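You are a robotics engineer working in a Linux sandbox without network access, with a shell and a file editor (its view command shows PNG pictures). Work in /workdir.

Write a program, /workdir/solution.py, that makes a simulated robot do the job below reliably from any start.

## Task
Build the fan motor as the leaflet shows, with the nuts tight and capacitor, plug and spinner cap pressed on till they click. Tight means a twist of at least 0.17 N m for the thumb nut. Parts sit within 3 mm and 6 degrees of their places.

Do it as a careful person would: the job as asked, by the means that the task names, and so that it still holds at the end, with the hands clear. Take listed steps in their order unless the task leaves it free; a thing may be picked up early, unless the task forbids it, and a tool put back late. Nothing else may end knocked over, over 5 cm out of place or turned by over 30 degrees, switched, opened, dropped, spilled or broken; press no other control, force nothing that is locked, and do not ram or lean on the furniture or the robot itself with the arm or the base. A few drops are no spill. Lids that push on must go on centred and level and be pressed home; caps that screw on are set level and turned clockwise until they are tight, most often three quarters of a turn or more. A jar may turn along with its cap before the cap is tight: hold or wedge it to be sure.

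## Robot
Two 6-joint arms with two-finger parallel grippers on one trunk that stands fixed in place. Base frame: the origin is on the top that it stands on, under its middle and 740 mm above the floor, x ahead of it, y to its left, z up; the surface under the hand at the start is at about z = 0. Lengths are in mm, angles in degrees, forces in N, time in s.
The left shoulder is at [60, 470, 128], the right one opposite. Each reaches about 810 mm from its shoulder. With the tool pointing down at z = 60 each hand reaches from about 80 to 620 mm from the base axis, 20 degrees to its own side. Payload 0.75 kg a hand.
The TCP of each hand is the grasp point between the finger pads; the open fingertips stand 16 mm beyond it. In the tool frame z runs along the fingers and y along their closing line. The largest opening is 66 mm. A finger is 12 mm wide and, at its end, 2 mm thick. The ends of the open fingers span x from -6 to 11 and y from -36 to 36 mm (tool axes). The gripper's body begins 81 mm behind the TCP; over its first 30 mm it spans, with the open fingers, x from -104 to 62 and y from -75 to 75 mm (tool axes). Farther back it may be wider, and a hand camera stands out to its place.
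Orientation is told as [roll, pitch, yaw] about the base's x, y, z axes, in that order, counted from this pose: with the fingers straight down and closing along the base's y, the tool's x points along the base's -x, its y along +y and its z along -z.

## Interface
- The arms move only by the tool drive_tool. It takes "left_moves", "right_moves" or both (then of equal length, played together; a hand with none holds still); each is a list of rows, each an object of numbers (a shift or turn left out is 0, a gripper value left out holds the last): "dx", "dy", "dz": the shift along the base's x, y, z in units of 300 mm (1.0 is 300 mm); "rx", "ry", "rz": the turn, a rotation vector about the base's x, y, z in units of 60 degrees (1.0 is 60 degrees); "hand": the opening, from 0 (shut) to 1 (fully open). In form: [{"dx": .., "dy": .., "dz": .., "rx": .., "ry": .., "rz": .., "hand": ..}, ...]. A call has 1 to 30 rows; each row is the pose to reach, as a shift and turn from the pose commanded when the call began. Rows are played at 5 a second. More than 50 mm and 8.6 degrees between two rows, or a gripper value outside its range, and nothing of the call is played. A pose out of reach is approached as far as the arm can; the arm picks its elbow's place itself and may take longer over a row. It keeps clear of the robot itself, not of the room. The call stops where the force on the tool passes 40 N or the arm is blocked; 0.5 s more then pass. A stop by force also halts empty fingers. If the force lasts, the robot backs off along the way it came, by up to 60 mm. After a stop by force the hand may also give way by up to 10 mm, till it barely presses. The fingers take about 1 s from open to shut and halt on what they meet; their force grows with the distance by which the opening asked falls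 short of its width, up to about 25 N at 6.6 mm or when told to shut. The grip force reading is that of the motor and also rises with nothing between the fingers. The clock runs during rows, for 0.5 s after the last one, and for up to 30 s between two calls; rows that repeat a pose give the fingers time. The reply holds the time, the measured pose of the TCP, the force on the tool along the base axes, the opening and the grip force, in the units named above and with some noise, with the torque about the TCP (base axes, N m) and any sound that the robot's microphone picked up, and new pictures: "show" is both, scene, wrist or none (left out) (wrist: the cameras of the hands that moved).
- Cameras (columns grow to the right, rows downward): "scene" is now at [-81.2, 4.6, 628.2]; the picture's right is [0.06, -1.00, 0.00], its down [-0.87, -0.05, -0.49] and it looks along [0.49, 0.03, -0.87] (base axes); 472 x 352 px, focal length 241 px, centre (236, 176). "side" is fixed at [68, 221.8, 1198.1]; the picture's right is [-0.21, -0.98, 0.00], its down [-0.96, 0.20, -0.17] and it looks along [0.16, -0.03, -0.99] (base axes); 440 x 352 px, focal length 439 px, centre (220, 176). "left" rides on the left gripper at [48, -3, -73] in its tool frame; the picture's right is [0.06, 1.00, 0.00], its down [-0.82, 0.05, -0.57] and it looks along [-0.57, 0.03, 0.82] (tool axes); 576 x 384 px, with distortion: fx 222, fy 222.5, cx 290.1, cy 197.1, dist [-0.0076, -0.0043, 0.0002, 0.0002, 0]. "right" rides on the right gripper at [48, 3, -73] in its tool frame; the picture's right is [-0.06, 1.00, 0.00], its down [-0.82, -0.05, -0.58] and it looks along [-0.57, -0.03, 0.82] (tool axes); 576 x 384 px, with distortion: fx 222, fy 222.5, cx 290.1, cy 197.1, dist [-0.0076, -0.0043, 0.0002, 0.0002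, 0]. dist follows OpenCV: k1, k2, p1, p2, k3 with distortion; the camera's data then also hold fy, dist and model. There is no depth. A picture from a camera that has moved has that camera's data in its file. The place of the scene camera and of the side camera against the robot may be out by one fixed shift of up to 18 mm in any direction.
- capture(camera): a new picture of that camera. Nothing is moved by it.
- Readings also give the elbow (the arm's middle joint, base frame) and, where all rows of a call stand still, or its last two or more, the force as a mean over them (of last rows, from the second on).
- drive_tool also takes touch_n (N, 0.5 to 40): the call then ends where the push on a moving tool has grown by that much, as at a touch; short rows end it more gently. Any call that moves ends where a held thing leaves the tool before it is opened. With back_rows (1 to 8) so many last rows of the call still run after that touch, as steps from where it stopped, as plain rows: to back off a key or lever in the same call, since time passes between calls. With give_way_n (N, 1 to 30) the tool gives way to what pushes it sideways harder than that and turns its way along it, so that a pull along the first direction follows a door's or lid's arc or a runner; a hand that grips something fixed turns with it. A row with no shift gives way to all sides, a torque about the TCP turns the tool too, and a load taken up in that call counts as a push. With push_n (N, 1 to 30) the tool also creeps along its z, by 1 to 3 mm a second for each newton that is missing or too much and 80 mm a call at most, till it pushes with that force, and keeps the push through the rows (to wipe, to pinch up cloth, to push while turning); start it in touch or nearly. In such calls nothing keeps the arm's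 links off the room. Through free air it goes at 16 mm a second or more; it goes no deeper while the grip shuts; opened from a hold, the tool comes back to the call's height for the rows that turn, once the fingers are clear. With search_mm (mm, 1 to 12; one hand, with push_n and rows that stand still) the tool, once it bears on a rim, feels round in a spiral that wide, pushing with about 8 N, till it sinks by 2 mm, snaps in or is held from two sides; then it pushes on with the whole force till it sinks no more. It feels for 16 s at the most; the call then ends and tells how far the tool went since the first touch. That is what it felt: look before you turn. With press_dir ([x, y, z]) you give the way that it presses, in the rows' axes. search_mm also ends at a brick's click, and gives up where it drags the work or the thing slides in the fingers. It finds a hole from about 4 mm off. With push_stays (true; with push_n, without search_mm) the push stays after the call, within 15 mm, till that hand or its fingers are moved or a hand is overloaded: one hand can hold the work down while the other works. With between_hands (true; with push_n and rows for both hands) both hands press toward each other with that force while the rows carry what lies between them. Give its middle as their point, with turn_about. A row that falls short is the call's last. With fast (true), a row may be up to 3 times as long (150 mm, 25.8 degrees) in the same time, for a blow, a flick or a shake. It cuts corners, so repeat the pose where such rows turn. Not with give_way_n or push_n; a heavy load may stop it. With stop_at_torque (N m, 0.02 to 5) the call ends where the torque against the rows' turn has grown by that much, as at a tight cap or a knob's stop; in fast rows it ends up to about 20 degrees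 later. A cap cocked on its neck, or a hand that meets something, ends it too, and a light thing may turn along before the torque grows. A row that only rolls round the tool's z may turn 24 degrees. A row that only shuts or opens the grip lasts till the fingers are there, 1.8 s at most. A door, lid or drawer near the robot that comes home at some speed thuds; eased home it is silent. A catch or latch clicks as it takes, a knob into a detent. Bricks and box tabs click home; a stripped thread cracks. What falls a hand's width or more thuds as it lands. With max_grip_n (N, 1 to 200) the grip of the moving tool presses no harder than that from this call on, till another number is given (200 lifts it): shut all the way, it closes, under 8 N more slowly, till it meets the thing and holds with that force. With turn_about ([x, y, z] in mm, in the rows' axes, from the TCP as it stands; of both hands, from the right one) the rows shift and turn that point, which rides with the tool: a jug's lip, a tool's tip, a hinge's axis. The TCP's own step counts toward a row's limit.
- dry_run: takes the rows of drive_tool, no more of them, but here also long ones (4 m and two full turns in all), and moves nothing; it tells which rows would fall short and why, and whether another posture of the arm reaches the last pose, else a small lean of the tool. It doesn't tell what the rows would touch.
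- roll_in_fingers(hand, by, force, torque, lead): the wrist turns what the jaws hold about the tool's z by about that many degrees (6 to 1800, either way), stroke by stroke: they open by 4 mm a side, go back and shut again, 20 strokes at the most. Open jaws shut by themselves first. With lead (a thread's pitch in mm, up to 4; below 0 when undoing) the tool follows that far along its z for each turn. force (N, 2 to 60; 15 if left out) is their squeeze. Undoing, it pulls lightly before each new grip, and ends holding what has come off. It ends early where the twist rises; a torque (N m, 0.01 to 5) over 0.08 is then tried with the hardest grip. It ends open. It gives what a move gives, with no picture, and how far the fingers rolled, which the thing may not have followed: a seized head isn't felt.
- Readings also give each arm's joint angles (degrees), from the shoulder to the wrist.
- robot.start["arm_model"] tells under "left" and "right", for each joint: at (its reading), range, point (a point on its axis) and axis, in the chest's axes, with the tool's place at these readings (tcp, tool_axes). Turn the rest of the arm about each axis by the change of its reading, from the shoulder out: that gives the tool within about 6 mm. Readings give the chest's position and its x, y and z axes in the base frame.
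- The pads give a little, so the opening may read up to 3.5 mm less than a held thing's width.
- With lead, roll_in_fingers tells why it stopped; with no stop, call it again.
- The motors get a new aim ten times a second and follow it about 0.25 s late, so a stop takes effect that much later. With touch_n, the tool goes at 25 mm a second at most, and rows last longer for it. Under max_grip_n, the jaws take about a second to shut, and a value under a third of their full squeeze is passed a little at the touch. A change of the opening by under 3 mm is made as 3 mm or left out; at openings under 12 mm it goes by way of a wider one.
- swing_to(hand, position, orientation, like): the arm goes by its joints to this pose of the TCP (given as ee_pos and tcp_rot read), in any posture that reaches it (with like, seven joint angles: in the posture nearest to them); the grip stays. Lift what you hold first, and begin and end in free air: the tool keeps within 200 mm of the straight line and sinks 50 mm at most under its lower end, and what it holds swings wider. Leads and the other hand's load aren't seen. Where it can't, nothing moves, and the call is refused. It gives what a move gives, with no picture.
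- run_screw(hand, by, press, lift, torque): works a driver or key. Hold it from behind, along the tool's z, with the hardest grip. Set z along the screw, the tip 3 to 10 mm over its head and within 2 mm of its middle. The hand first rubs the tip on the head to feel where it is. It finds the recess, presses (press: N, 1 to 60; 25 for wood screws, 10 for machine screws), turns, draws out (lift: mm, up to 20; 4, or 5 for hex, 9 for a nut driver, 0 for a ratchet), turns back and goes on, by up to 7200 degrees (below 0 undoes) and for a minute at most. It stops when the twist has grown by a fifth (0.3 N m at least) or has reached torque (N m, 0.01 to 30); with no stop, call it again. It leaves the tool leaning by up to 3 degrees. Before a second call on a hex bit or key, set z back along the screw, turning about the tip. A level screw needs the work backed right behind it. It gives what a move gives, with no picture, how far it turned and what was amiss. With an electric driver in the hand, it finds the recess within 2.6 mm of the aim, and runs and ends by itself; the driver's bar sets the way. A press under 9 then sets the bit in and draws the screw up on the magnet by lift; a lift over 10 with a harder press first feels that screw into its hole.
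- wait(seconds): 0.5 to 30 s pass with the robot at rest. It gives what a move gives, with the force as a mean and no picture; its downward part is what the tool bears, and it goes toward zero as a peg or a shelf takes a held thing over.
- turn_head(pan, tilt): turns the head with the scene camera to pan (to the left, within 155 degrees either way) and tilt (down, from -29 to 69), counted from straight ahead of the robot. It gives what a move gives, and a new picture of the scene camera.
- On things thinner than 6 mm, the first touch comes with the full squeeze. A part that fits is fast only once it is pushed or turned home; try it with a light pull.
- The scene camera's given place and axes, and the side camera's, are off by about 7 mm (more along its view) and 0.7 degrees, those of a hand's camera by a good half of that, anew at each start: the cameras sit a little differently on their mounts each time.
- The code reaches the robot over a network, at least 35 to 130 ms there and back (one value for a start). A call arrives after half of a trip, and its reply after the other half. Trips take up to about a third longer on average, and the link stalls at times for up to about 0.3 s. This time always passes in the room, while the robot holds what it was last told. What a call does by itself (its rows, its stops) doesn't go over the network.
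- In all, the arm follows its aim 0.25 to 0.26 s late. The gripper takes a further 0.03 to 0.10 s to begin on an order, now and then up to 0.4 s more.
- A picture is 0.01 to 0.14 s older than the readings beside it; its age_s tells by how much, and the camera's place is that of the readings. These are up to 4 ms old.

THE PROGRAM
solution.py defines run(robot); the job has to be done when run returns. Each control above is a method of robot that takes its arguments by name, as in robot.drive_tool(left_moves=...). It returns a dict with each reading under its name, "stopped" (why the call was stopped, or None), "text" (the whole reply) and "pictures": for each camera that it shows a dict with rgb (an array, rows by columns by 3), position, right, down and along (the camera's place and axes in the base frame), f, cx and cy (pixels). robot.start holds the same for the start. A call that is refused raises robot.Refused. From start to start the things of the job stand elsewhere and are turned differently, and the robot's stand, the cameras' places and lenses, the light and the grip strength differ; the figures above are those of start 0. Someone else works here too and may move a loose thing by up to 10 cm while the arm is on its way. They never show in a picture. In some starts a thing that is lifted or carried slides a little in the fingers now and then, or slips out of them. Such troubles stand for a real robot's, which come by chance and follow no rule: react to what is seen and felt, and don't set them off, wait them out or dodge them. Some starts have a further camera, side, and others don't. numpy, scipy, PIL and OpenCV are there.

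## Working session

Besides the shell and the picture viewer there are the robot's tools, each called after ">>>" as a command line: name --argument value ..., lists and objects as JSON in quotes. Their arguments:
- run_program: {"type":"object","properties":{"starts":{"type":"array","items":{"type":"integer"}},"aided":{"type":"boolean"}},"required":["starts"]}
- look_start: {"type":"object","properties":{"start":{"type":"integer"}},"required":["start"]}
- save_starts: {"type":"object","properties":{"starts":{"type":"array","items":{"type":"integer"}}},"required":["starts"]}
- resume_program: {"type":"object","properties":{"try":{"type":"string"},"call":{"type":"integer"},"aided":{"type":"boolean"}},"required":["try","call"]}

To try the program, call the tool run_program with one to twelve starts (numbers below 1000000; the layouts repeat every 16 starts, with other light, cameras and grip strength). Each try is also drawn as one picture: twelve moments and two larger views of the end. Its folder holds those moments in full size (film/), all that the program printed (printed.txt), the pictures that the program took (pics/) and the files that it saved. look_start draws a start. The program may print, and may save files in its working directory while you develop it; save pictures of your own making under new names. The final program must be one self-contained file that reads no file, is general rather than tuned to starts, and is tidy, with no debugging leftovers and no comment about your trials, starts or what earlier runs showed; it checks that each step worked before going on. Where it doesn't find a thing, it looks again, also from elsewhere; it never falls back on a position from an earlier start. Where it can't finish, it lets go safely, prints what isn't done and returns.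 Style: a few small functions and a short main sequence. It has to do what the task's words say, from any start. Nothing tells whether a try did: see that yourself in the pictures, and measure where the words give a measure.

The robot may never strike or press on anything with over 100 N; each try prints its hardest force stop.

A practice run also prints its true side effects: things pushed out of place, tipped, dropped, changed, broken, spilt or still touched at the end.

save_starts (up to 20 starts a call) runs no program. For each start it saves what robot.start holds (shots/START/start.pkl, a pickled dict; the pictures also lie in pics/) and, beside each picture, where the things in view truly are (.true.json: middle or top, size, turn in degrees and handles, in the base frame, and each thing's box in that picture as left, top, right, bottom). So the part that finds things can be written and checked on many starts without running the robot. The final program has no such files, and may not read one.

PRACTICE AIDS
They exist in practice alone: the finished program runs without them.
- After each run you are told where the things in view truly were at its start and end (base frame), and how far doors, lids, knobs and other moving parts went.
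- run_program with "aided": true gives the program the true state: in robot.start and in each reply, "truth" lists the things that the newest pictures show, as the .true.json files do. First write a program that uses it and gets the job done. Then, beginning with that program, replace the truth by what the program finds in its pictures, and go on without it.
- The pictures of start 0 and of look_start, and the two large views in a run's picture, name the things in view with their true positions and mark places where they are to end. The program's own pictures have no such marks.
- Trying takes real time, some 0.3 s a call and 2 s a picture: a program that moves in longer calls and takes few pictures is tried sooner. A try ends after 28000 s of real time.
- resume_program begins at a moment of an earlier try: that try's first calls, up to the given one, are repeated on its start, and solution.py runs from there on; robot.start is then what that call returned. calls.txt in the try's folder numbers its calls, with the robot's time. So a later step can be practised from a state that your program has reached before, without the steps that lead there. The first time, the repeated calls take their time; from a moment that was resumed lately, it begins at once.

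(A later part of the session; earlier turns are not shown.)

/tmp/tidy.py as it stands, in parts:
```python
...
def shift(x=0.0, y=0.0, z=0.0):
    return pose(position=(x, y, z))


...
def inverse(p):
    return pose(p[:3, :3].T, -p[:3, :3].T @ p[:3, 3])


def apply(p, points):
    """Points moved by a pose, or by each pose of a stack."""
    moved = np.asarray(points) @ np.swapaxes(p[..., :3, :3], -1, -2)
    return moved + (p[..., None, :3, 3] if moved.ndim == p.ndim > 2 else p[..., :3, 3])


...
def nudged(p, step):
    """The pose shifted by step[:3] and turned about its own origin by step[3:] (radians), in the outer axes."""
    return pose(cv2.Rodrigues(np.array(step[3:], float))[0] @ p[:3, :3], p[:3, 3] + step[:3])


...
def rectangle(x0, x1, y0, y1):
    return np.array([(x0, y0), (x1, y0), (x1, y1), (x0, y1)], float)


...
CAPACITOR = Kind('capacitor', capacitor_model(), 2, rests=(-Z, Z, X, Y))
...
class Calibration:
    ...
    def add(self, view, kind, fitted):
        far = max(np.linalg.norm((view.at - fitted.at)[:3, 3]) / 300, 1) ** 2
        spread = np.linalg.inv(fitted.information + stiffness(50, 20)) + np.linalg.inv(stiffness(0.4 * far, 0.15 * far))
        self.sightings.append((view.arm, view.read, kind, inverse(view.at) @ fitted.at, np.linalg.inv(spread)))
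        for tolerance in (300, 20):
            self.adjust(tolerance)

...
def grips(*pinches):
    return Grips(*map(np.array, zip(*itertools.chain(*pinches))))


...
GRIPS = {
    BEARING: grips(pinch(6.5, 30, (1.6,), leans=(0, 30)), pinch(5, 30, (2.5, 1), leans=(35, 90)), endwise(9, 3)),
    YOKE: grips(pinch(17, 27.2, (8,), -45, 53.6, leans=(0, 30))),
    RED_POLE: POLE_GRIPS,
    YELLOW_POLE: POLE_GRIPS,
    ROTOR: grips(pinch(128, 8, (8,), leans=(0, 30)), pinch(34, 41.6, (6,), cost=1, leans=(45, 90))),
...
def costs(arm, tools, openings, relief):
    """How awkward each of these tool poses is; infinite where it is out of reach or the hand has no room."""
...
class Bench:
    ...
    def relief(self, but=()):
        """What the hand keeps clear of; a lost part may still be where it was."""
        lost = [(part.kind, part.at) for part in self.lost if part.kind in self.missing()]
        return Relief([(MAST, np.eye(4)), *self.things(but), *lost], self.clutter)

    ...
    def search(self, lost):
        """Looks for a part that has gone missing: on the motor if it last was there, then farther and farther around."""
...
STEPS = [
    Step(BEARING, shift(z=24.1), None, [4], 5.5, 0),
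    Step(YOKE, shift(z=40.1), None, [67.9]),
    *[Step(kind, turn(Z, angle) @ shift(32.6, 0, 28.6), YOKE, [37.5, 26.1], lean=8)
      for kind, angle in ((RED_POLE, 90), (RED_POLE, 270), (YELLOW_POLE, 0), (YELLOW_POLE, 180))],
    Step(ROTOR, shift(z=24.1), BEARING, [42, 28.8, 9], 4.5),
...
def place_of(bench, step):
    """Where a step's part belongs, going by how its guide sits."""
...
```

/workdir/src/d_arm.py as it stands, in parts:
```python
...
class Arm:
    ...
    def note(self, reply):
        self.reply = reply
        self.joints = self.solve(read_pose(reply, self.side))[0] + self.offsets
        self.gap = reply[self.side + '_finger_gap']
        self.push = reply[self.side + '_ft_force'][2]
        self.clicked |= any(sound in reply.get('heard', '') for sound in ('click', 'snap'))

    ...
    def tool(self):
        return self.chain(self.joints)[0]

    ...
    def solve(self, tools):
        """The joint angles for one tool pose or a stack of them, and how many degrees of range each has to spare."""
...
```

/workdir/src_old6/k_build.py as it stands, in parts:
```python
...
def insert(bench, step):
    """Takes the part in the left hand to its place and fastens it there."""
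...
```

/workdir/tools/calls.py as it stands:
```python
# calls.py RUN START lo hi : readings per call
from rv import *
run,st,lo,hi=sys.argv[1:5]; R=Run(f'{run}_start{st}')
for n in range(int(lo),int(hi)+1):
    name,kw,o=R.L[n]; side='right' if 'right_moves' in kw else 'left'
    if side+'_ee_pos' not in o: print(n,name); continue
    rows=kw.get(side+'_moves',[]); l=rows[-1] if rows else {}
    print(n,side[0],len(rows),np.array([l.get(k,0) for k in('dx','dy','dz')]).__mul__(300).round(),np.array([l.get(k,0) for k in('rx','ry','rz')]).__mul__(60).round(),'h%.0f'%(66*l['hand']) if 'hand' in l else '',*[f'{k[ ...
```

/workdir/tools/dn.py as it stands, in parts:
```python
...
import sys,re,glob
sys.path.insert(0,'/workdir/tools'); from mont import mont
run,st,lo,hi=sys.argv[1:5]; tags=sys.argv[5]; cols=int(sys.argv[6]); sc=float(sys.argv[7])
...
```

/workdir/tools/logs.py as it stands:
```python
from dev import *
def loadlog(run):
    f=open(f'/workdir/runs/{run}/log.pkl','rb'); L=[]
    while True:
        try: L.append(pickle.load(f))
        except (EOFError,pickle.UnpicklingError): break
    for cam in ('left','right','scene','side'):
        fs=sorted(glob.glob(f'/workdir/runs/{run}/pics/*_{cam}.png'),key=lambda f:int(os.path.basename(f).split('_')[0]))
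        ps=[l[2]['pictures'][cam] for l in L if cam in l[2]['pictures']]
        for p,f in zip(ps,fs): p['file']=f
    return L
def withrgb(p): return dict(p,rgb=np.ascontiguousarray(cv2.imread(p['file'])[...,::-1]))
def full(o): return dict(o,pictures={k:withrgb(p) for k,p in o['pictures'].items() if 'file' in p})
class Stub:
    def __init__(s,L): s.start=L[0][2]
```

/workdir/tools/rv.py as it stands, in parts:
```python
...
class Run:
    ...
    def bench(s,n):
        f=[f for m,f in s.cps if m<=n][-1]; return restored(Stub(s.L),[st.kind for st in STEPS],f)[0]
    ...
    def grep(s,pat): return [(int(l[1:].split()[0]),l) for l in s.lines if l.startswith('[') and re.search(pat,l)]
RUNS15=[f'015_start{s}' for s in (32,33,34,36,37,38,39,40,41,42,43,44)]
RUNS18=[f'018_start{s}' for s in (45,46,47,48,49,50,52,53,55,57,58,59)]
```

View /workdir/view/m.png

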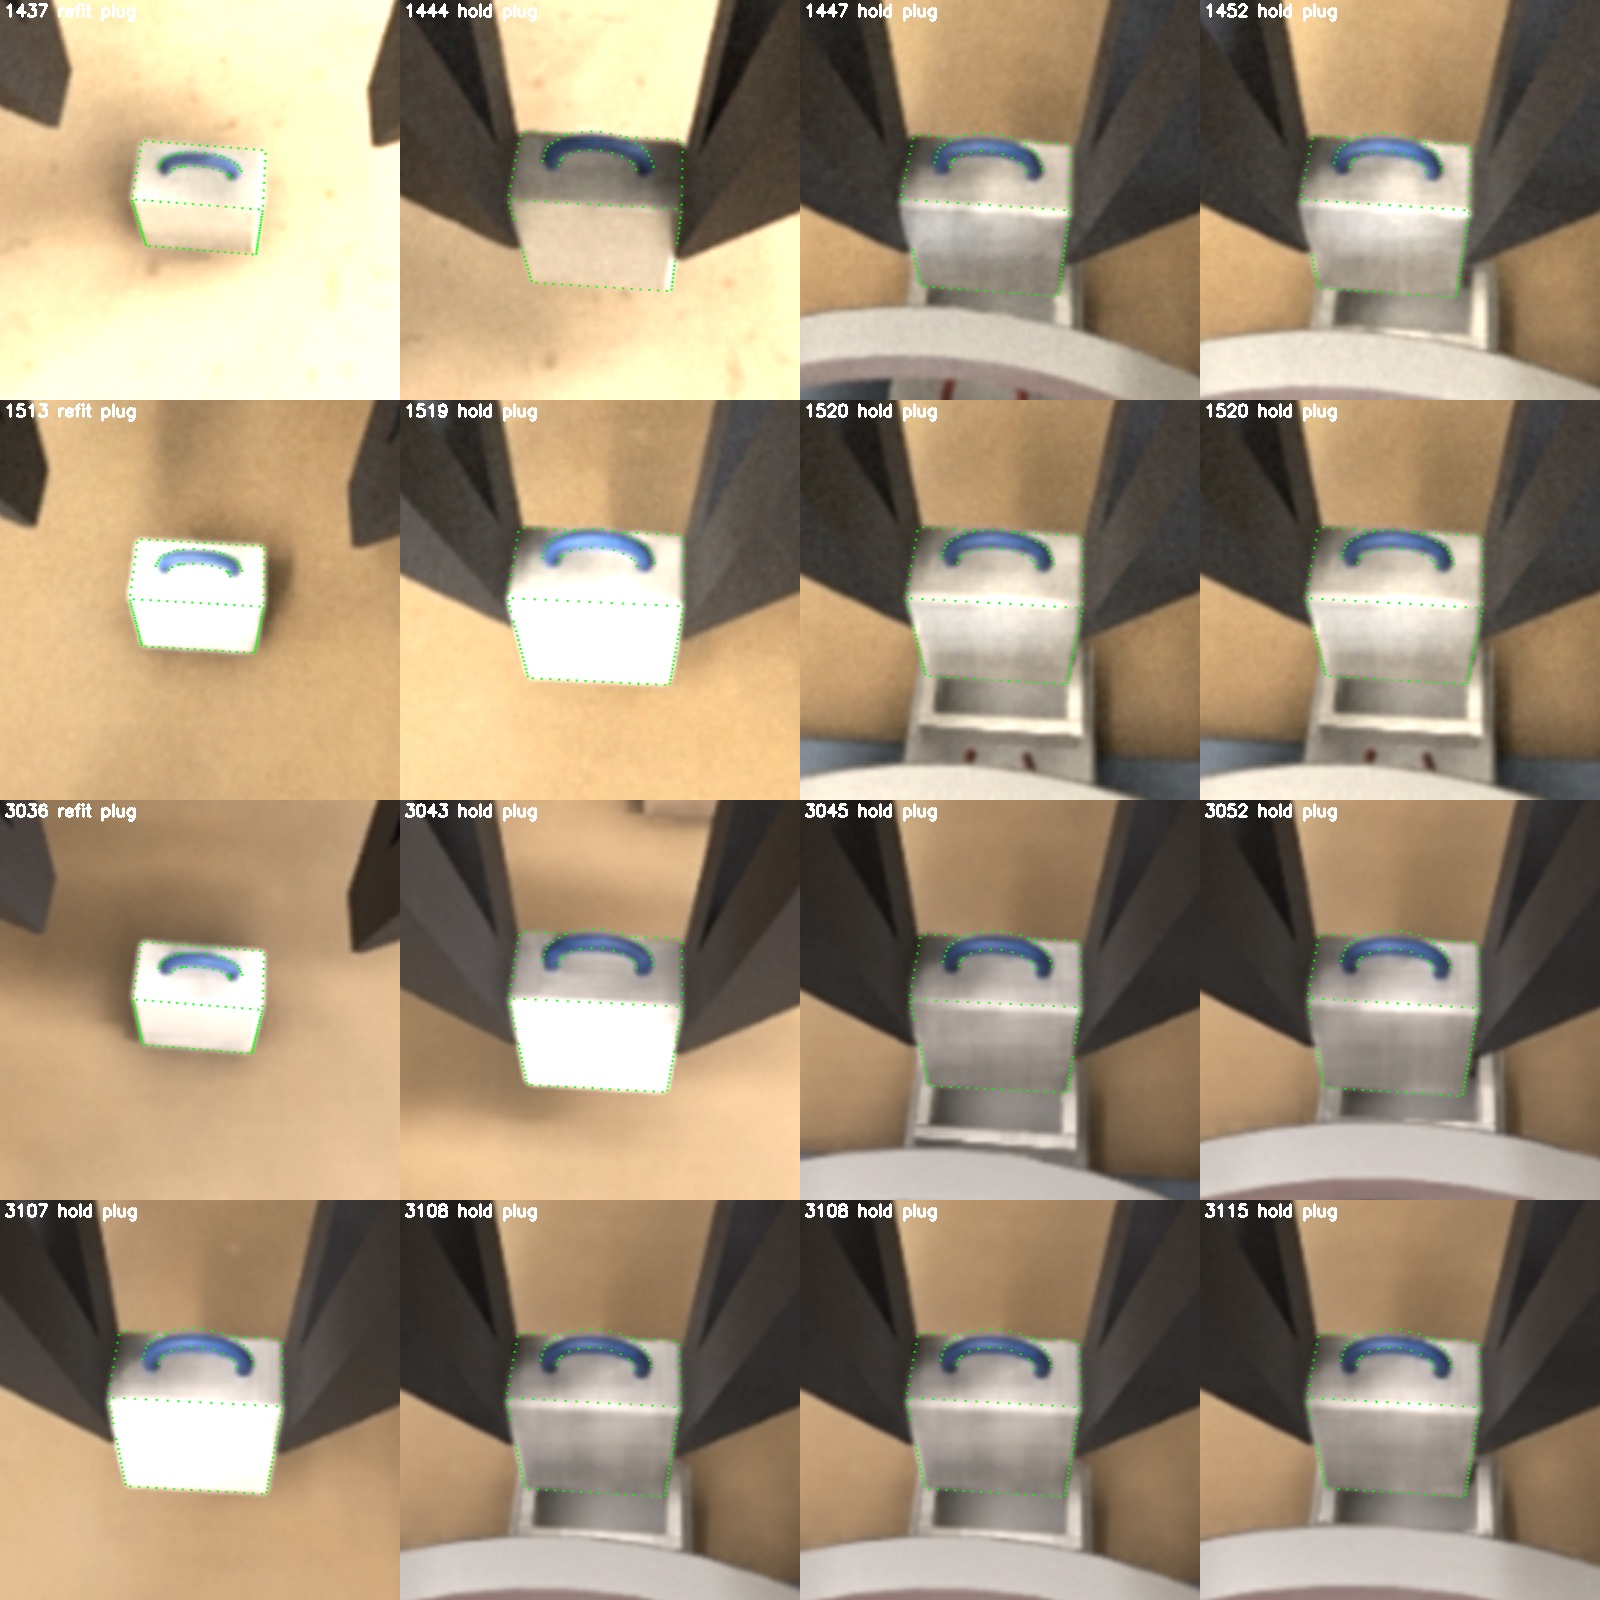

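```bash
cd /workdir; grep -h refit /tmp/cap_[cd].txt | awk '$13>20 && $11>$5' | cut -c1-120; grep -hc refit /tmp/cap_[cd].txt; awk '/STEP 15/{p=1} p' runs/021_start94/dev.txt | grep -E "over rim|wedged|PECK|MISHAP|sunk|plan |pressed|STOP|fitting|hold " | cut -c1-170 | head -50; python3 tools/calls.py 021 94 3230 3246 j | cut -c1-230
```

```text
021_start101 1243 refit q 0.92 ev 35 | alt q 1.00 ev 45 ang 0 
021_start101 1247 refit q 1.07 ev 57 | alt q 1.14 ev 65 ang 0 
021_start104 2714 refit q 0.75 ev 12 | alt q 0.84 ev 23 ang 0 
021_start89 1218 refit q 1.28 ev 134 | alt q 1.30 ev 145 ang 1 
021_start89 1231 refit q 1.08 ev 102 | alt q 1.09 ev 103 ang 0 
021_start89 1233 refit q 1.34 ev 126 | alt q 1.37 ev 134 ang 0 
021_start90 1407 refit q 1.13 ev 115 | alt q 1.15 ev 123 ang 0 
021_start90 1419 refit q 1.12 ev 114 | alt q 1.18 ev 132 ang 0 
021_start90 1421 refit q 0.81 ev 44 | alt q 0.88 ev 51 ang 0 
021_start90 1433 refit q 0.84 ev 28 | alt q 0.89 ev 31 ang 0 
021_start90 1437 refit q 0.85 ev 37 | alt q 0.93 ev 47 ang 1 
021_start91 2554 refit q 1.17 ev 118 | alt q 1.22 ev 132 ang 0 
021_start91 2565 refit q 0.96 ev 78 | alt q 1.01 ev 87 ang 0 
021_start91 2581 refit q 0.89 ev 38 | alt q 0.96 ev 47 ang 0 
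021_start92 2075 refit q 1.22 ev 129 | alt q 1.23 ev 129 ang 0 
021_start92 2088 refit q 1.19 ev 107 | alt q 1.25 ev 134 ang 0 
021_start92 2102 refit q 1.06 ev 54 | alt q 1.08 ev 62 ang 0 
021_start93 800 refit q 0.93 ev 34 | alt q 0.99 ev 44 ang 0 
021_start93 804 refit q 1.07 ev 58 | alt q 1.14 ev 70 ang 1 
021_start94 3019 refit q 1.17 ev 116 | alt q 1.26 ev 135 ang 1 
021_start94 3036 refit q 1.37 ev 117 | alt q 1.44 ev 149 ang 0 
021_start95 1301 refit q 1.08 ev 96 | alt q 1.17 ev 113 ang 0 
021_start95 1314 refit q 0.71 ev 30 | alt q 0.73 ev 33 ang 0 
021_start95 1318 refit q 0.61 ev 27 | alt q 0.77 ev 42 ang 0 
021_start95 1319 refit q 0.69 ev 33 | alt q 0.78 ev 43 ang 1 
021_start95 1333 refit q 0.84 ev 32 | alt q 0.87 ev 35 ang 0 
021_start95 1337 refit q 0.96 ev 40 | alt q 1.04 ev 50 ang 0 
021_start96 1470 refit q 1.15 ev 119 | alt q 1.16 ev 117 ang 0 
021_start96 1488 refit q 1.08 ev 59 | alt q 1.10 ev 63 ang 0 
020_start75 719 refit q 1.29 ev 136 | alt q 1.31 ev 145 ang 0 
020_start75 731 refit q 0.89 ev 33 | alt q 0.97 ev 41 ang 0 
020_start75 745 refit q 0.94 ev 41 | alt q 1.00 ev 53 ang 0 
020_start75 749 refit q 1.35 ev 111 | alt q 1.37 ev 115 ang 0 
020_start76 1027 refit q 1.15 ev 109 | alt q 1.20 ev 123 ang 0 
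020_start76 1039 refit q 1.20 ev 124 | alt q 1.22 ev 130 ang 0 
020_start76 1055 refit q 1.23 ev 101 | alt q 1.25 ev 108 ang 0 
020_start76 1056 refit q 1.18 ev 84 | alt q 1.21 ev 86 ang 0 
020_start77 809 refit q 1.21 ev 83 | alt q 1.28 ev 89 ang 0 
020_start78 1115 refit q 1.19 ev 115 | alt q 1.30 ev 140 ang 0 
020_start78 1132 refit q 1.18 ev 83 | alt q 1.22 ev 82 ang 0 
020_start79 827 refit q 1.09 ev 97 | alt q 1.18 ev 115 ang 0 
020_start79 839 refit q 1.05 ev 94 | alt q 1.08 ev 102 ang 0 
020_start79 840 refit q 0.80 ev 40 | alt q 0.82 ev 42 ang 0 
020_start79 854 refit q 0.90 ev 35 | alt q 0.91 ev 31 ang 0 
020_start80 667 refit q 1.37 ev 163 | alt q 1.39 ev 163 ang 0 
020_start80 669 refit q 1.26 ev 143 | alt q 1.29 ev 146 ang 0 
020_start80 687 refit q 0.82 ev 39 | alt q 0.87 ev 43 ang 0 
020_start81 796 refit q 0.96 ev 58 | alt q 0.99 ev 66 ang 0 
020_start81 809 refit q 1.25 ev 106 | alt q 1.28 ev 115 ang 0 
020_start82 906 refit q 0.91 ev 71 | alt q 0.94 ev 77 ang 0 
020_start82 924 refit q 0.88 ev 66 | alt q 0.89 ev 69 ang 0 
020_start82 925 refit q 1.33 ev 147 | alt q 1.35 ev 158 ang 0 
020_start82 940 refit q 1.03 ev 53 | alt q 1.06 ev 57 ang 0 
020_start86 1002 refit q -0.16 ev -4 | alt q 1.13 ev 84 ang 31 <<<
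020_start87 858 refit q 1.29 ev 140 | alt q 1.31 ev 149 ang 1 
020_start87 871 refit q 1.36 ev 153 | alt q 1.39 ev 164 ang 0 
020_start87 885 refit q 1.17 ev 95 | alt q 1.20 ev 103 ang 0 
020_start88 795 refit q 1.17 ev 110 | alt q 1.23 ev 128 ang 1 
020_start88 809 refit q 0.93 ev 56 | alt q 1.00 ev 65 ang 0 
020_start88 823 refit q 0.88 ev 29 | alt q 0.91 ev 29 ang 1 
020_start88 827 refit q 0.92 ev 35 | alt q 0.93 ev 36 ang 0 
43
46
[3205 6012s]  fitting 0.9142011992006193 0.0 38.0 0.0
[3205 6012s]  plan capacitor [ 303.65 -171.48   19.39] move right cost 5.9 lean 52 width 38 tool tilt 36
[3214 6038s]    hold capacitor gap 37.0 len 718 [0.44] [-0.76 -0.43  0.83  0.24 -0.73 -0.59] 
[3216 6047s]    hold capacitor gap 37.0 len 723 [0.31] [ 1.18  0.59 -2.17 -1.82  4.75 -0.29] 
[3221 6054s]  plan capacitor [206.26   2.86  14.93] direct left cost 0.2 lean 0 width 38 tool tilt 1
[3229 6079s]    hold capacitor gap 37.0 len 620 [0.35] [-0.63  0.24 -0.56 -0.54 -2.11  0.16] 
[3231 6086s]    hold capacitor gap 37.0 len 616 [0.36] [-0.22 -0.01  1.01 -0.02  2.25 -0.37] 
[3232 6089s]    hold capacitor gap 37.0 len 615 [0.4] [-0.09  0.    0.27  0.01  0.37  0.01] 
[3237 6094s]   over rim [-1. -1.] [ 0.68 -1.07  7.5 ]
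[3238 6099s]   wedged 8.5 [-2.88 -4.46  8.4  -0.41 -0.77 -0.26] push 5.5
[3238 6099s]  PECK capacitor (0, 0) height 8.4 blocked -0.1
[3239 6100s]    hold capacitor gap 37.0 len 614 [0.38] [-0.07 -0.03  0.17  0.13  0.16 -0.01] 
[3244 6106s]   over rim [-1. -1.] [-0.04  1.21 -4.61]
[3245 6111s]   wedged 8.5 [-3.43 -3.68  7.86 -0.16 -0.32  0.22] push 4.4
[3245 6111s]  PECK capacitor (-1.1, 0) height 7.9 blocked -0.6
[3246 6112s]    hold capacitor gap 37.0 len 612 [0.36] [-0.31 -0.54  0.01  1.46 -0.24  0.51] 
[3251 6118s]   over rim [-1. -1.] [-0.25 -0.5   0.48]
[3252 6122s]   wedged 8.5 [-4.26 -4.15  7.08 -0.22 -0.39  0.37] push 2.9
[3252 6122s]  PECK capacitor (1.1, 0) height 7.1 blocked -1.4
[3253 6123s]    hold capacitor gap 37.2 len 611 [0.39] [-0.3  -0.43 -0.08  1.09 -0.24  0.39] 
[3258 6129s]   over rim [-1. -1.] [ -0.72   0.25 -12.37]
[3259 6134s]   wedged 8.5 [-3.9  -2.31 14.17  5.23  2.21 -0.19] push 8.2
[3259 6134s]  PECK capacitor (-0.5, 0.8) height 14.2 blocked 5.7
[3260 6135s]    hold capacitor gap 37.2 len 615 [0.32] [ 0.47  0.14 -0.21 -0.42  0.7  -0.07] 
[3265 6142s]   over rim [-1. -1.] [-1.19 -1.41 10.83]
[3266 6147s]   wedged 8.5 [ 3.02 -4.39  8.11  5.88  0.74 -0.49] push 21.4
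[3266 6147s]  PECK capacitor (-0.5, -0.8) height 8.1 blocked -0.4
[3267 6148s]    hold capacitor gap 37.0 len 631 [0.34] [ 2.43  0.8  -1.04 -1.87  4.8  -1.42] 
[3272 6153s]   over rim [-1. -1.] [ 1.54 -1.8  -4.36]
[3273 6158s]   wedged 8.5 [ 3.04 -8.34  8.83  6.72  1.83 -2.05] push 5.8
[3273 6158s]  PECK capacitor (-2, 0) height 8.8 blocked 0.3
[3274 6159s]    hold capacitor gap 37.0 len 633 [0.38] [ 0.3  -0.11 -0.18  0.12  0.45 -0.01] 
[3279 6165s]   over rim [-1. -1.] [ 3.21 -2.97 -2.53]
[3280 6169s]   wedged 8.5 [ 1.85 -4.4  12.57 10.72 -1.44  1.73] push 4.6
[3280 6169s]  PECK capacitor (0, 0) height 12.6 blocked 4.1
[3280 6169s] MISHAP a move was refused (row 1 steps farther than a row can; nothing moved) None
[3282 6179s]    STOP stopped in row 9 (left hand): the arm was blocked; the commanded pose is now the measured one
[3283 6181s] MISHAP the hand met something on its way None
[3284 6187s] MISHAP the arm could not get past the robot itself None
[3285 6193s]    hold capacitor gap 37.0 len 631 [0.38] [-0.32 -0.02  0.16  0.09 -0.54  0.23] 
[3286 6196s]    STOP stopped in row 10 (left hand): the arm was blocked; the commanded pose is now the measured one
[3292 6204s] MISHAP the capacitor is no longer where it was [200.4  -28.66  14.85]
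[3294 6214s] MISHAP the arm could not get past the robot itself None
[3294 6214s]  fitting 0.5753601026290587 0.0 38.0 0.8
[3295 6219s]    STOP stopped in row 22 (left hand): the arm was blocked; the commanded pose is now the measured one
[3296 6221s] MISHAP the hand met something on its way None
[3296 6221s]  fitting 0.5872538188380014 0.0 38.0 0.8
[3343 6408s]  plan capacitor [153.53  15.18  18.46] move right cost 5.5 lean 60 width 16 tool tilt 31
[3350 6433s]    hold capacitor gap 16.1 len 284 [0.64] [ 0.6   0.43  0.79 -0.88 -1.43  0.55] 
[3353 6448s] MISHAP the capacitor slipped out of the fingers [186.95 -36.31  34.36]
3230 l 22 [161.  -8.  41.] [  6.   1. -56.]  -> [370.1, -8.9, 123.3] [  3.   3. -90.] F [-1.  2.  0.] T 0.01 gap 37.0   [58.5, 58.9, 0.0, 13.6, -4.1, 108.4, -32.5]
3231 l 3 [  2.  -1. -26.] [-0. -0. -0.]  -> [370.0, -7.4, 69.6] [  1.   5. -90.] F [ 6. -8.  0.] T 0.0 gap 37.0   [58.4, 56.5, 0.0, 28.8, -4.1, 98.5, -32.7]
3232 l 8 [-1.  1.  0.] [-2.  0. -1.]  -> [369.2, -5.5, 71.0] [  1.   3. -91.] F [ 6. -9.  1.] T 0.02 gap 37.0   [57.9, 51.8, 0.0, 37.6, -2.6, 92.2, -33.6]
3233 l 1 [ -2.  -1. -17.] [2. 1. 0.]  -> [369.0, -5.4, 69.3] [  1.   3. -91.] F [ 3. -4.  0.] T 0.02 gap 37.0   [57.9, 51.6, 0.0, 38.1, -2.7, 91.8, -33.5]
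3234 l 3 [-2. -1. -5.] [ 9. -5.  1.]  touch=10 -> [366.9, -7.8, 74.0] [  6.  10. -90.] F [-3.  5. -1.] T -0.06 gap 37.0   [61.0, 61.5, 0.0, 18.8, -10.9, 105.6, -32.3]
3235 l 2 [ 1.  2. -2.] [ 0. -0. -0.]  -> [366.6, -6.5, 68.2] [  6.  11. -90.] F [ 2. -1.  0.] T 0.02 gap 37.0   [61.0, 61.0, 0.0, 21.1, -11.2, 104.4, -32.2]
3236 l 2 [ 1. -2. 13.] [-1. -1. -0.]  -> [367.9, -6.5, 66.0] [  6.  11. -90.] F [ 2. -4. -1.] T -0.02 gap 37.0   [61.0, 60.9, 0.0, 21.7, -11.4, 103.8, -32.2]
3237 l 2 [-1.  0. 13.] [-1. -0.  0.]  -> [368.4, -7.7, 76.1] [  7.  10. -90.] F [ 1. -0. -2.] T -0.03 gap 37.0   [61.0, 61.4, 0.0, 18.6, -11.6, 105.5, -32.3]
3238 l 21 [ -0.  -1. -22.] [-8.  5. -1.]  -> [366.7, -9.6, 62.3] [  2.   2. -92.] F [ 4. -6.  6.] T 0.01 gap 37.0   [58.5, 50.7, 0.0, 41.3, -3.1, 88.2, -33.3]
3239 l 4 [-0. -2. 17.] [-1. -1. -0.]  -> [368.3, -10.7, 73.9] [  3.   1. -92.] F [ 1. -3. -1.] T 0.0 gap 37.0   [58.4, 50.7, 0.0, 39.1, -3.2, 89.9, -33.3]
3240 l 1 [ -0.   1. -18.] [2. 1. 0.]  -> [368.2, -11.2, 71.7] [  3.   1. -92.] F [-3.  4. -1.] T -0.03 gap 37.0   [58.5, 50.6, 0.0, 39.5, -3.3, 89.4, -33.2]
3241 l 3 [-1.  4. -8.] [10. -3.  1.]  touch=10 -> [366.9, -7.3, 66.1] [  6.  11. -90.] F [-3.  6. -0.] T -0.01 gap 37.0   [61.0, 61.8, 0.0, 19.8, -11.2, 104.8, -32.4]
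3242 l 2 [ 2.  0. 21.] [-2. -1. -0.]  -> [367.9, -6.1, 67.7] [  7.  11. -90.] F [-0.  1. -1.] T 0.0 gap 37.0   [61.0, 60.6, 0.0, 21.9, -11.6, 103.8, -32.1]
3243 l 2 [ 0. -2.  1.] [-1. -0. -0.]  -> [368.4, -7.1, 66.0] [  7.  11. -90.] F [ 3. -5. -0.] T 0.02 gap 37.0   [61.0, 60.3, 0.0, 22.8, -11.5, 102.8, -32.0]
3244 l 2 [-1.  1.  1.] [0. 0. 0.]  -> [368.1, -6.4, 64.0] [  7.  11. -90.] F [ 4. -8. -1.] T 0.01 gap 37.0   [61.0, 60.0, 0.0, 23.8, -11.5, 102.4, -32.0]
3245 l 20 [ -1.  -2. -13.] [-8.  5. -1.]  -> [366.6, -9.9, 61.8] [  2.   2. -91.] F [ 4. -8.  4.] T 0.0 gap 37.0   [58.4, 51.2, 0.0, 40.4, -2.8, 88.8, -32.8]
3246 l 4 [-1. -1.  6.] [ 0. -0.  0.]  -> [366.2, -9.1, 67.1] [  2.   2. -91.] F [-2.  4. -2.] T 0.02 gap 37.0   [58.4, 51.2, 0.0, 39.4, -2.9, 90.2, -32.8]
```

```bash
cd /workdir; cat > /tmp/pk.py <<'EOF'
import sys; sys.path.insert(0,'/workdir/tools')
from rv import *
rows=[]
for d in sorted(glob.glob('/workdir/runs/01[89]_start*')+glob.glob('/workdir/runs/02[01]_start*')):
    run=d.split('/')[-1]; st=int(run.split('start')[1])
    T=open(d+'/dev.txt').read().split('\n'); cps=sorted(glob.glob(d+'/cp_*_s1.z'))
    if not cps: continue
    base=pickle.loads(zlib.decompress(open(cps[0],'rb').read()))['fixed']['base']
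    s=''
    for name,y in (('plug',85),('capacitor',-85)):
        p=apply(base,np.array([0,y,0.])); r=np.hypot(p[0]-60,p[1]-470)
        pk=[l for l in T if 'PECK '+name in l]; ways=set(); cur=None
        for l in T:
            if 'STEP' in l: cur=name in l
            if cur and 'over rim [' in l: ways.add(re.search(r'\[([-1. ]+)\]',l[l.find('over'):])[1].replace('.','').replace(' ',''))
        s+=f' | {name[:3]} r {r:.0f} pecks {len(pk)} in {sum("IN" in l for l in pk)} ways {sorted(ways)}'
    rows.append((st%16,run,base[:2,3].round(),round(np.degrees(np.arctan2(base[1,0],base[0,0]))),s))
for r in sorted(rows,key=lambda r:r[:2]): print(*r)
EOF
python3 /tmp/pk.py
```

```text
0 018_start48 [320. 128.] 0  | plu r 366 pecks 1 in 1 ways [] | cap r 500 pecks 2 in 1 ways []
0 020_start80 [320. 129.] 0  | plu r 365 pecks 1 in 1 ways ['-11'] | cap r 499 pecks 1 in 1 ways ['-1-1']
0 021_start96 [320. 129.] 0  | plu r 365 pecks 1 in 1 ways ['-11'] | cap r 499 pecks 1 in 1 ways ['-1-1']
1 018_start49 [323. 134.] 1  | plu r 363 pecks 0 in 0 ways [] | cap r 497 pecks 2 in 1 ways []
1 020_start81 [324. 133.] 1  | plu r 364 pecks 1 in 1 ways ['-11'] | cap r 498 pecks 1 in 1 ways ['-1-1']
1 021_start97 [323. 134.] 1  | plu r 364 pecks 0 in 0 ways [] | cap r 497 pecks 0 in 0 ways []
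2 018_start50 [267.  78.] 0  | plu r 370 pecks 1 in 1 ways [] | cap r 520 pecks 15 in 1 ways []
2 020_start82 [267.  78.] 0  | plu r 370 pecks 1 in 1 ways ['-11'] | cap r 520 pecks 4 in 1 ways ['-11']
2 021_start98 [267.  79.] 0  | plu r 369 pecks 1 in 1 ways ['-11'] | cap r 519 pecks 1 in 1 ways ['11']
4 018_start52 [313. 182.] 1  | plu r 324 pecks 2 in 1 ways [] | cap r 451 pecks 7 in 1 ways []
4 020_start84 [314. 182.] 1  | plu r 324 pecks 1 in 1 ways ['11'] | cap r 452 pecks 11 in 1 ways ['-1-1', '-11', '11']
5 018_start53 [319. 229.] 0  | plu r 302 pecks 11 in 1 ways [] | cap r 417 pecks 1 in 1 ways []
5 021_start101 [320. 230.] 0  | plu r 302 pecks 1 in 1 ways ['11'] | cap r 417 pecks 1 in 1 ways ['-1-1']
6 020_start86 [318. 130.] 0  | plu r 362 pecks 1 in 1 ways ['-11'] | cap r 497 pecks 1 in 1 ways ['-1-1']
7 018_start55 [315. 131.] 0  | plu r 360 pecks 13 in 1 ways [] | cap r 495 pecks 2 in 1 ways []
7 020_start87 [315. 131.] 0  | plu r 360 pecks 1 in 1 ways ['-11'] | cap r 495 pecks 2 in 1 ways ['-1-1']
8 020_start88 [370. 181.] 0  | plu r 371 pecks 3 in 1 ways ['-11'] | cap r 486 pecks 1 in 1 ways ['-1-1']
8 021_start104 [368. 180.] 0  | plu r 370 pecks 1 in 1 ways ['-11'] | cap r 485 pecks 1 in 1 ways ['-1-1']
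9 018_start57 [320. 128.] 0  | plu r 366 pecks 2 in 1 ways [] | cap r 500 pecks 27 in 3 ways []
9 021_start89 [318. 127.] 0  | plu r 365 pecks 1 in 1 ways ['11'] | cap r 500 pecks 1 in 1 ways ['-1-1']
10 018_start58 [321. 125.] -1  | plu r 369 pecks 1 in 1 ways [] | cap r 502 pecks 20 in 0 ways []
10 021_start90 [321. 126.] -1  | plu r 369 pecks 11 in 1 ways ['-11', '11'] | cap r 502 pecks 1 in 1 ways ['-1-1']
11 018_start59 [375. 183.] 1  | plu r 373 pecks 9 in 1 ways [] | cap r 488 pecks 5 in 1 ways []
11 020_start75 [372. 183.] 0  | plu r 371 pecks 1 in 1 ways ['-11'] | cap r 486 pecks 1 in 1 ways ['1-1']
11 021_start91 [371. 183.] 0  | plu r 371 pecks 1 in 1 ways ['-11'] | cap r 485 pecks 1 in 1 ways ['-1-1']
12 020_start76 [319. 126.] 0  | plu r 367 pecks 1 in 1 ways ['-11'] | cap r 501 pecks 3 in 1 ways ['-1-1']
12 021_start92 [319. 125.] 0  | plu r 367 pecks 1 in 1 ways ['-11'] | cap r 501 pecks 1 in 1 ways ['-1-1']
13 018_start45 [319. 130.] 0  | plu r 363 pecks 2 in 1 ways [] | cap r 498 pecks 4 in 1 ways []
13 020_start77 [320. 129.] 0  | plu r 365 pecks 1 in 1 ways ['-11'] | cap r 499 pecks 2 in 1 ways ['-1-1']
13 021_start93 [320. 130.] 0  | plu r 364 pecks 1 in 1 ways ['-11'] | cap r 498 pecks 1 in 1 ways ['-1-1']
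14 018_start46 [370.  78.] 0  | plu r 437 pecks 0 in 0 ways [] | cap r 569 pecks 0 in 0 ways []
14 020_start78 [371.  77.] 0  | plu r 438 pecks 1 in 1 ways ['11'] | cap r 570 pecks 12 in 1 ways ['-1-1']
14 021_start94 [371.  78.] 0  | plu r 437 pecks 22 in 1 ways ['-11', '11'] | cap r 569 pecks 16 in 1 ways ['-1-1']
15 018_start47 [313. 233.] 0  | plu r 294 pecks 0 in 0 ways [] | cap r 410 pecks 0 in 0 ways []
15 020_start79 [313. 233.] 0  | plu r 294 pecks 1 in 1 ways ['11'] | cap r 410 pecks 1 in 1 ways ['-1-1']
15 021_start95 [313. 234.] 1  | plu r 294 pecks 1 in 1 ways ['11'] | cap r 409 pecks 1 in 1 ways ['11']
```

```bash
cd /workdir; cat > /tmp/wd.py <<'EOF'
import sys; sys.path.insert(0,'/workdir/tools')
from rv import *
for run in ('021_start94','020_start78','021_start98','021_start96'):
    R=Run(run); n=[m for m,f in R.cps if f.endswith('s15.z')][0]; b=R.bench(n); b.lost=[]; arm=b.left; arm.shunned=[]
    b.loose=[p for p in b.loose if p.kind is not CAPACITOR]
    m=[n for n,l in R.grep('PECK capacitor')][0]; m=[k for k,l in R.grep('hold capacitor') if k<m][-1]; arm.note(R.L[m][2]); relief=b.relief()
    place=place_of(b,STEPS[15]); grips=GRIPS[CAPACITOR]; half=CAPACITOR.corners[:,:2].max(axis=0)
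    print(run,arm.joints.round(),arm.tool[:3,0].round(2))
    for g in np.flatnonzero((grips.leans<=15)&(grips.costs<.35)):
        hold=grips.holds[g]; row=[]
        c0=costs(arm,(place@hold)[None],grips.widths[g]+7,relief)[0]
        if c0>12: continue
        for ways in rectangle(-1,1,-1,1):
            corner,(x,y)=shift(*half*ways),2.6*ways/(2*half)
            t=place@shift(0,0,8.5)@nudged(corner,[0,0,0,-y,x,0])@inverse(corner)@hold
            j,sp=arm.solve(t); row.append(f'{ways.astype(int)} c {costs(arm,t[None],grips.widths[g],relief)[0]:5.1f} el {j[2]:.0f} sp {sp:.0f}')
        print('  w %.0f x %s z %s cost %.1f el %.0f |'%(grips.widths[g],hold[:2,0].round(),hold[:2,2].round(2),c0,arm.solve(place@hold)[0][2]),' | '.join(row))
EOF
python3 /tmp/wd.py
```

```text
021_start94 [ 57.  52.  37.   1.  92. -34.] [0.01 1.   0.  ]
  w 38 x [0. 1.] z [0. 0.] cost 0.5 el 40 | [-1 -1] c   inf el 11 sp -5 | [ 1 -1] c   inf el 11 sp -5 | [1 1] c   inf el 53 sp 23 | [-1  1] c   inf el 62 sp 28
020_start78 [ 57.  47.  45.  -0.  85. 147.] [-0.   -1.    0.04]
  w 38 x [0. 1.] z [0. 0.] cost 1.5 el 40 | [-1 -1] c   inf el 11 sp -5 | [ 1 -1] c   inf el 11 sp -5 | [1 1] c   inf el 53 sp 23 | [-1  1] c   inf el 62 sp 27
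021_start98 [ 68.  42.  54.  -3.  89. -21.] [-0.02  0.99  0.12]
  w 38 x [-0. -1.] z [0.   0.26] cost 5.4 el 45 | [-1 -1] c   inf el 11 sp -5 | [ 1 -1] c   inf el 11 sp -5 | [1 1] c   inf el 58 sp 17 | [-1  1] c   inf el 64 sp 12
  w 38 x [0. 1.] z [0.   0.26] cost 0.6 el 41 | [-1 -1] c   inf el 11 sp -5 | [ 1 -1] c   inf el 11 sp -5 | [1 1] c   0.4 el 56 sp 24 | [-1  1] c   0.4 el 61 sp 27
  w 38 x [0. 1.] z [0.   0.13] cost 0.0 el 55 | [-1 -1] c   inf el 36 sp 13 | [ 1 -1] c   inf el 23 sp 6 | [1 1] c   5.3 el 66 sp 30 | [-1  1] c   1.3 el 71 sp 33
  w 38 x [0. 1.] z [0. 0.] cost 1.1 el 66 | [-1 -1] c   0.2 el 52 sp 22 | [ 1 -1] c   0.2 el 45 sp 18 | [1 1] c   inf el 76 sp 35 | [-1  1] c   inf el 80 sp 38
021_start96 [ 59.  33.  71.  -1.  77. -31.] [-0.    1.    0.02]
  w 38 x [-0. -1.] z [0.   0.26] cost 5.4 el 58 | [-1 -1] c   1.7 el 43 sp 16 | [ 1 -1] c   inf el 32 sp 9 | [1 1] c   inf el 67 sp 25 | [-1  1] c   inf el 73 sp 19
  w 38 x [0. 1.] z [0.   0.26] cost 0.1 el 55 | [-1 -1] c   inf el 40 sp 14 | [ 1 -1] c   inf el 27 sp 6 | [1 1] c   0.4 el 64 sp 29 | [-1  1] c   0.4 el 71 sp 33
  w 38 x [0. 1.] z [0.   0.13] cost 0.0 el 65 | [-1 -1] c   0.3 el 53 sp 22 | [ 1 -1] c   0.8 el 45 sp 17 | [1 1] c   5.3 el 73 sp 34 | [-1  1] c   5.3 el 79 sp 38
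  w 38 x [0. 1.] z [0. 0.] cost 0.5 el 74 | [-1 -1] c   0.2 el 63 sp 28 | [ 1 -1] c   0.2 el 56 sp 24 | [1 1] c   inf el 81 sp 39 | [-1  1] c   inf el 86 sp 42
```

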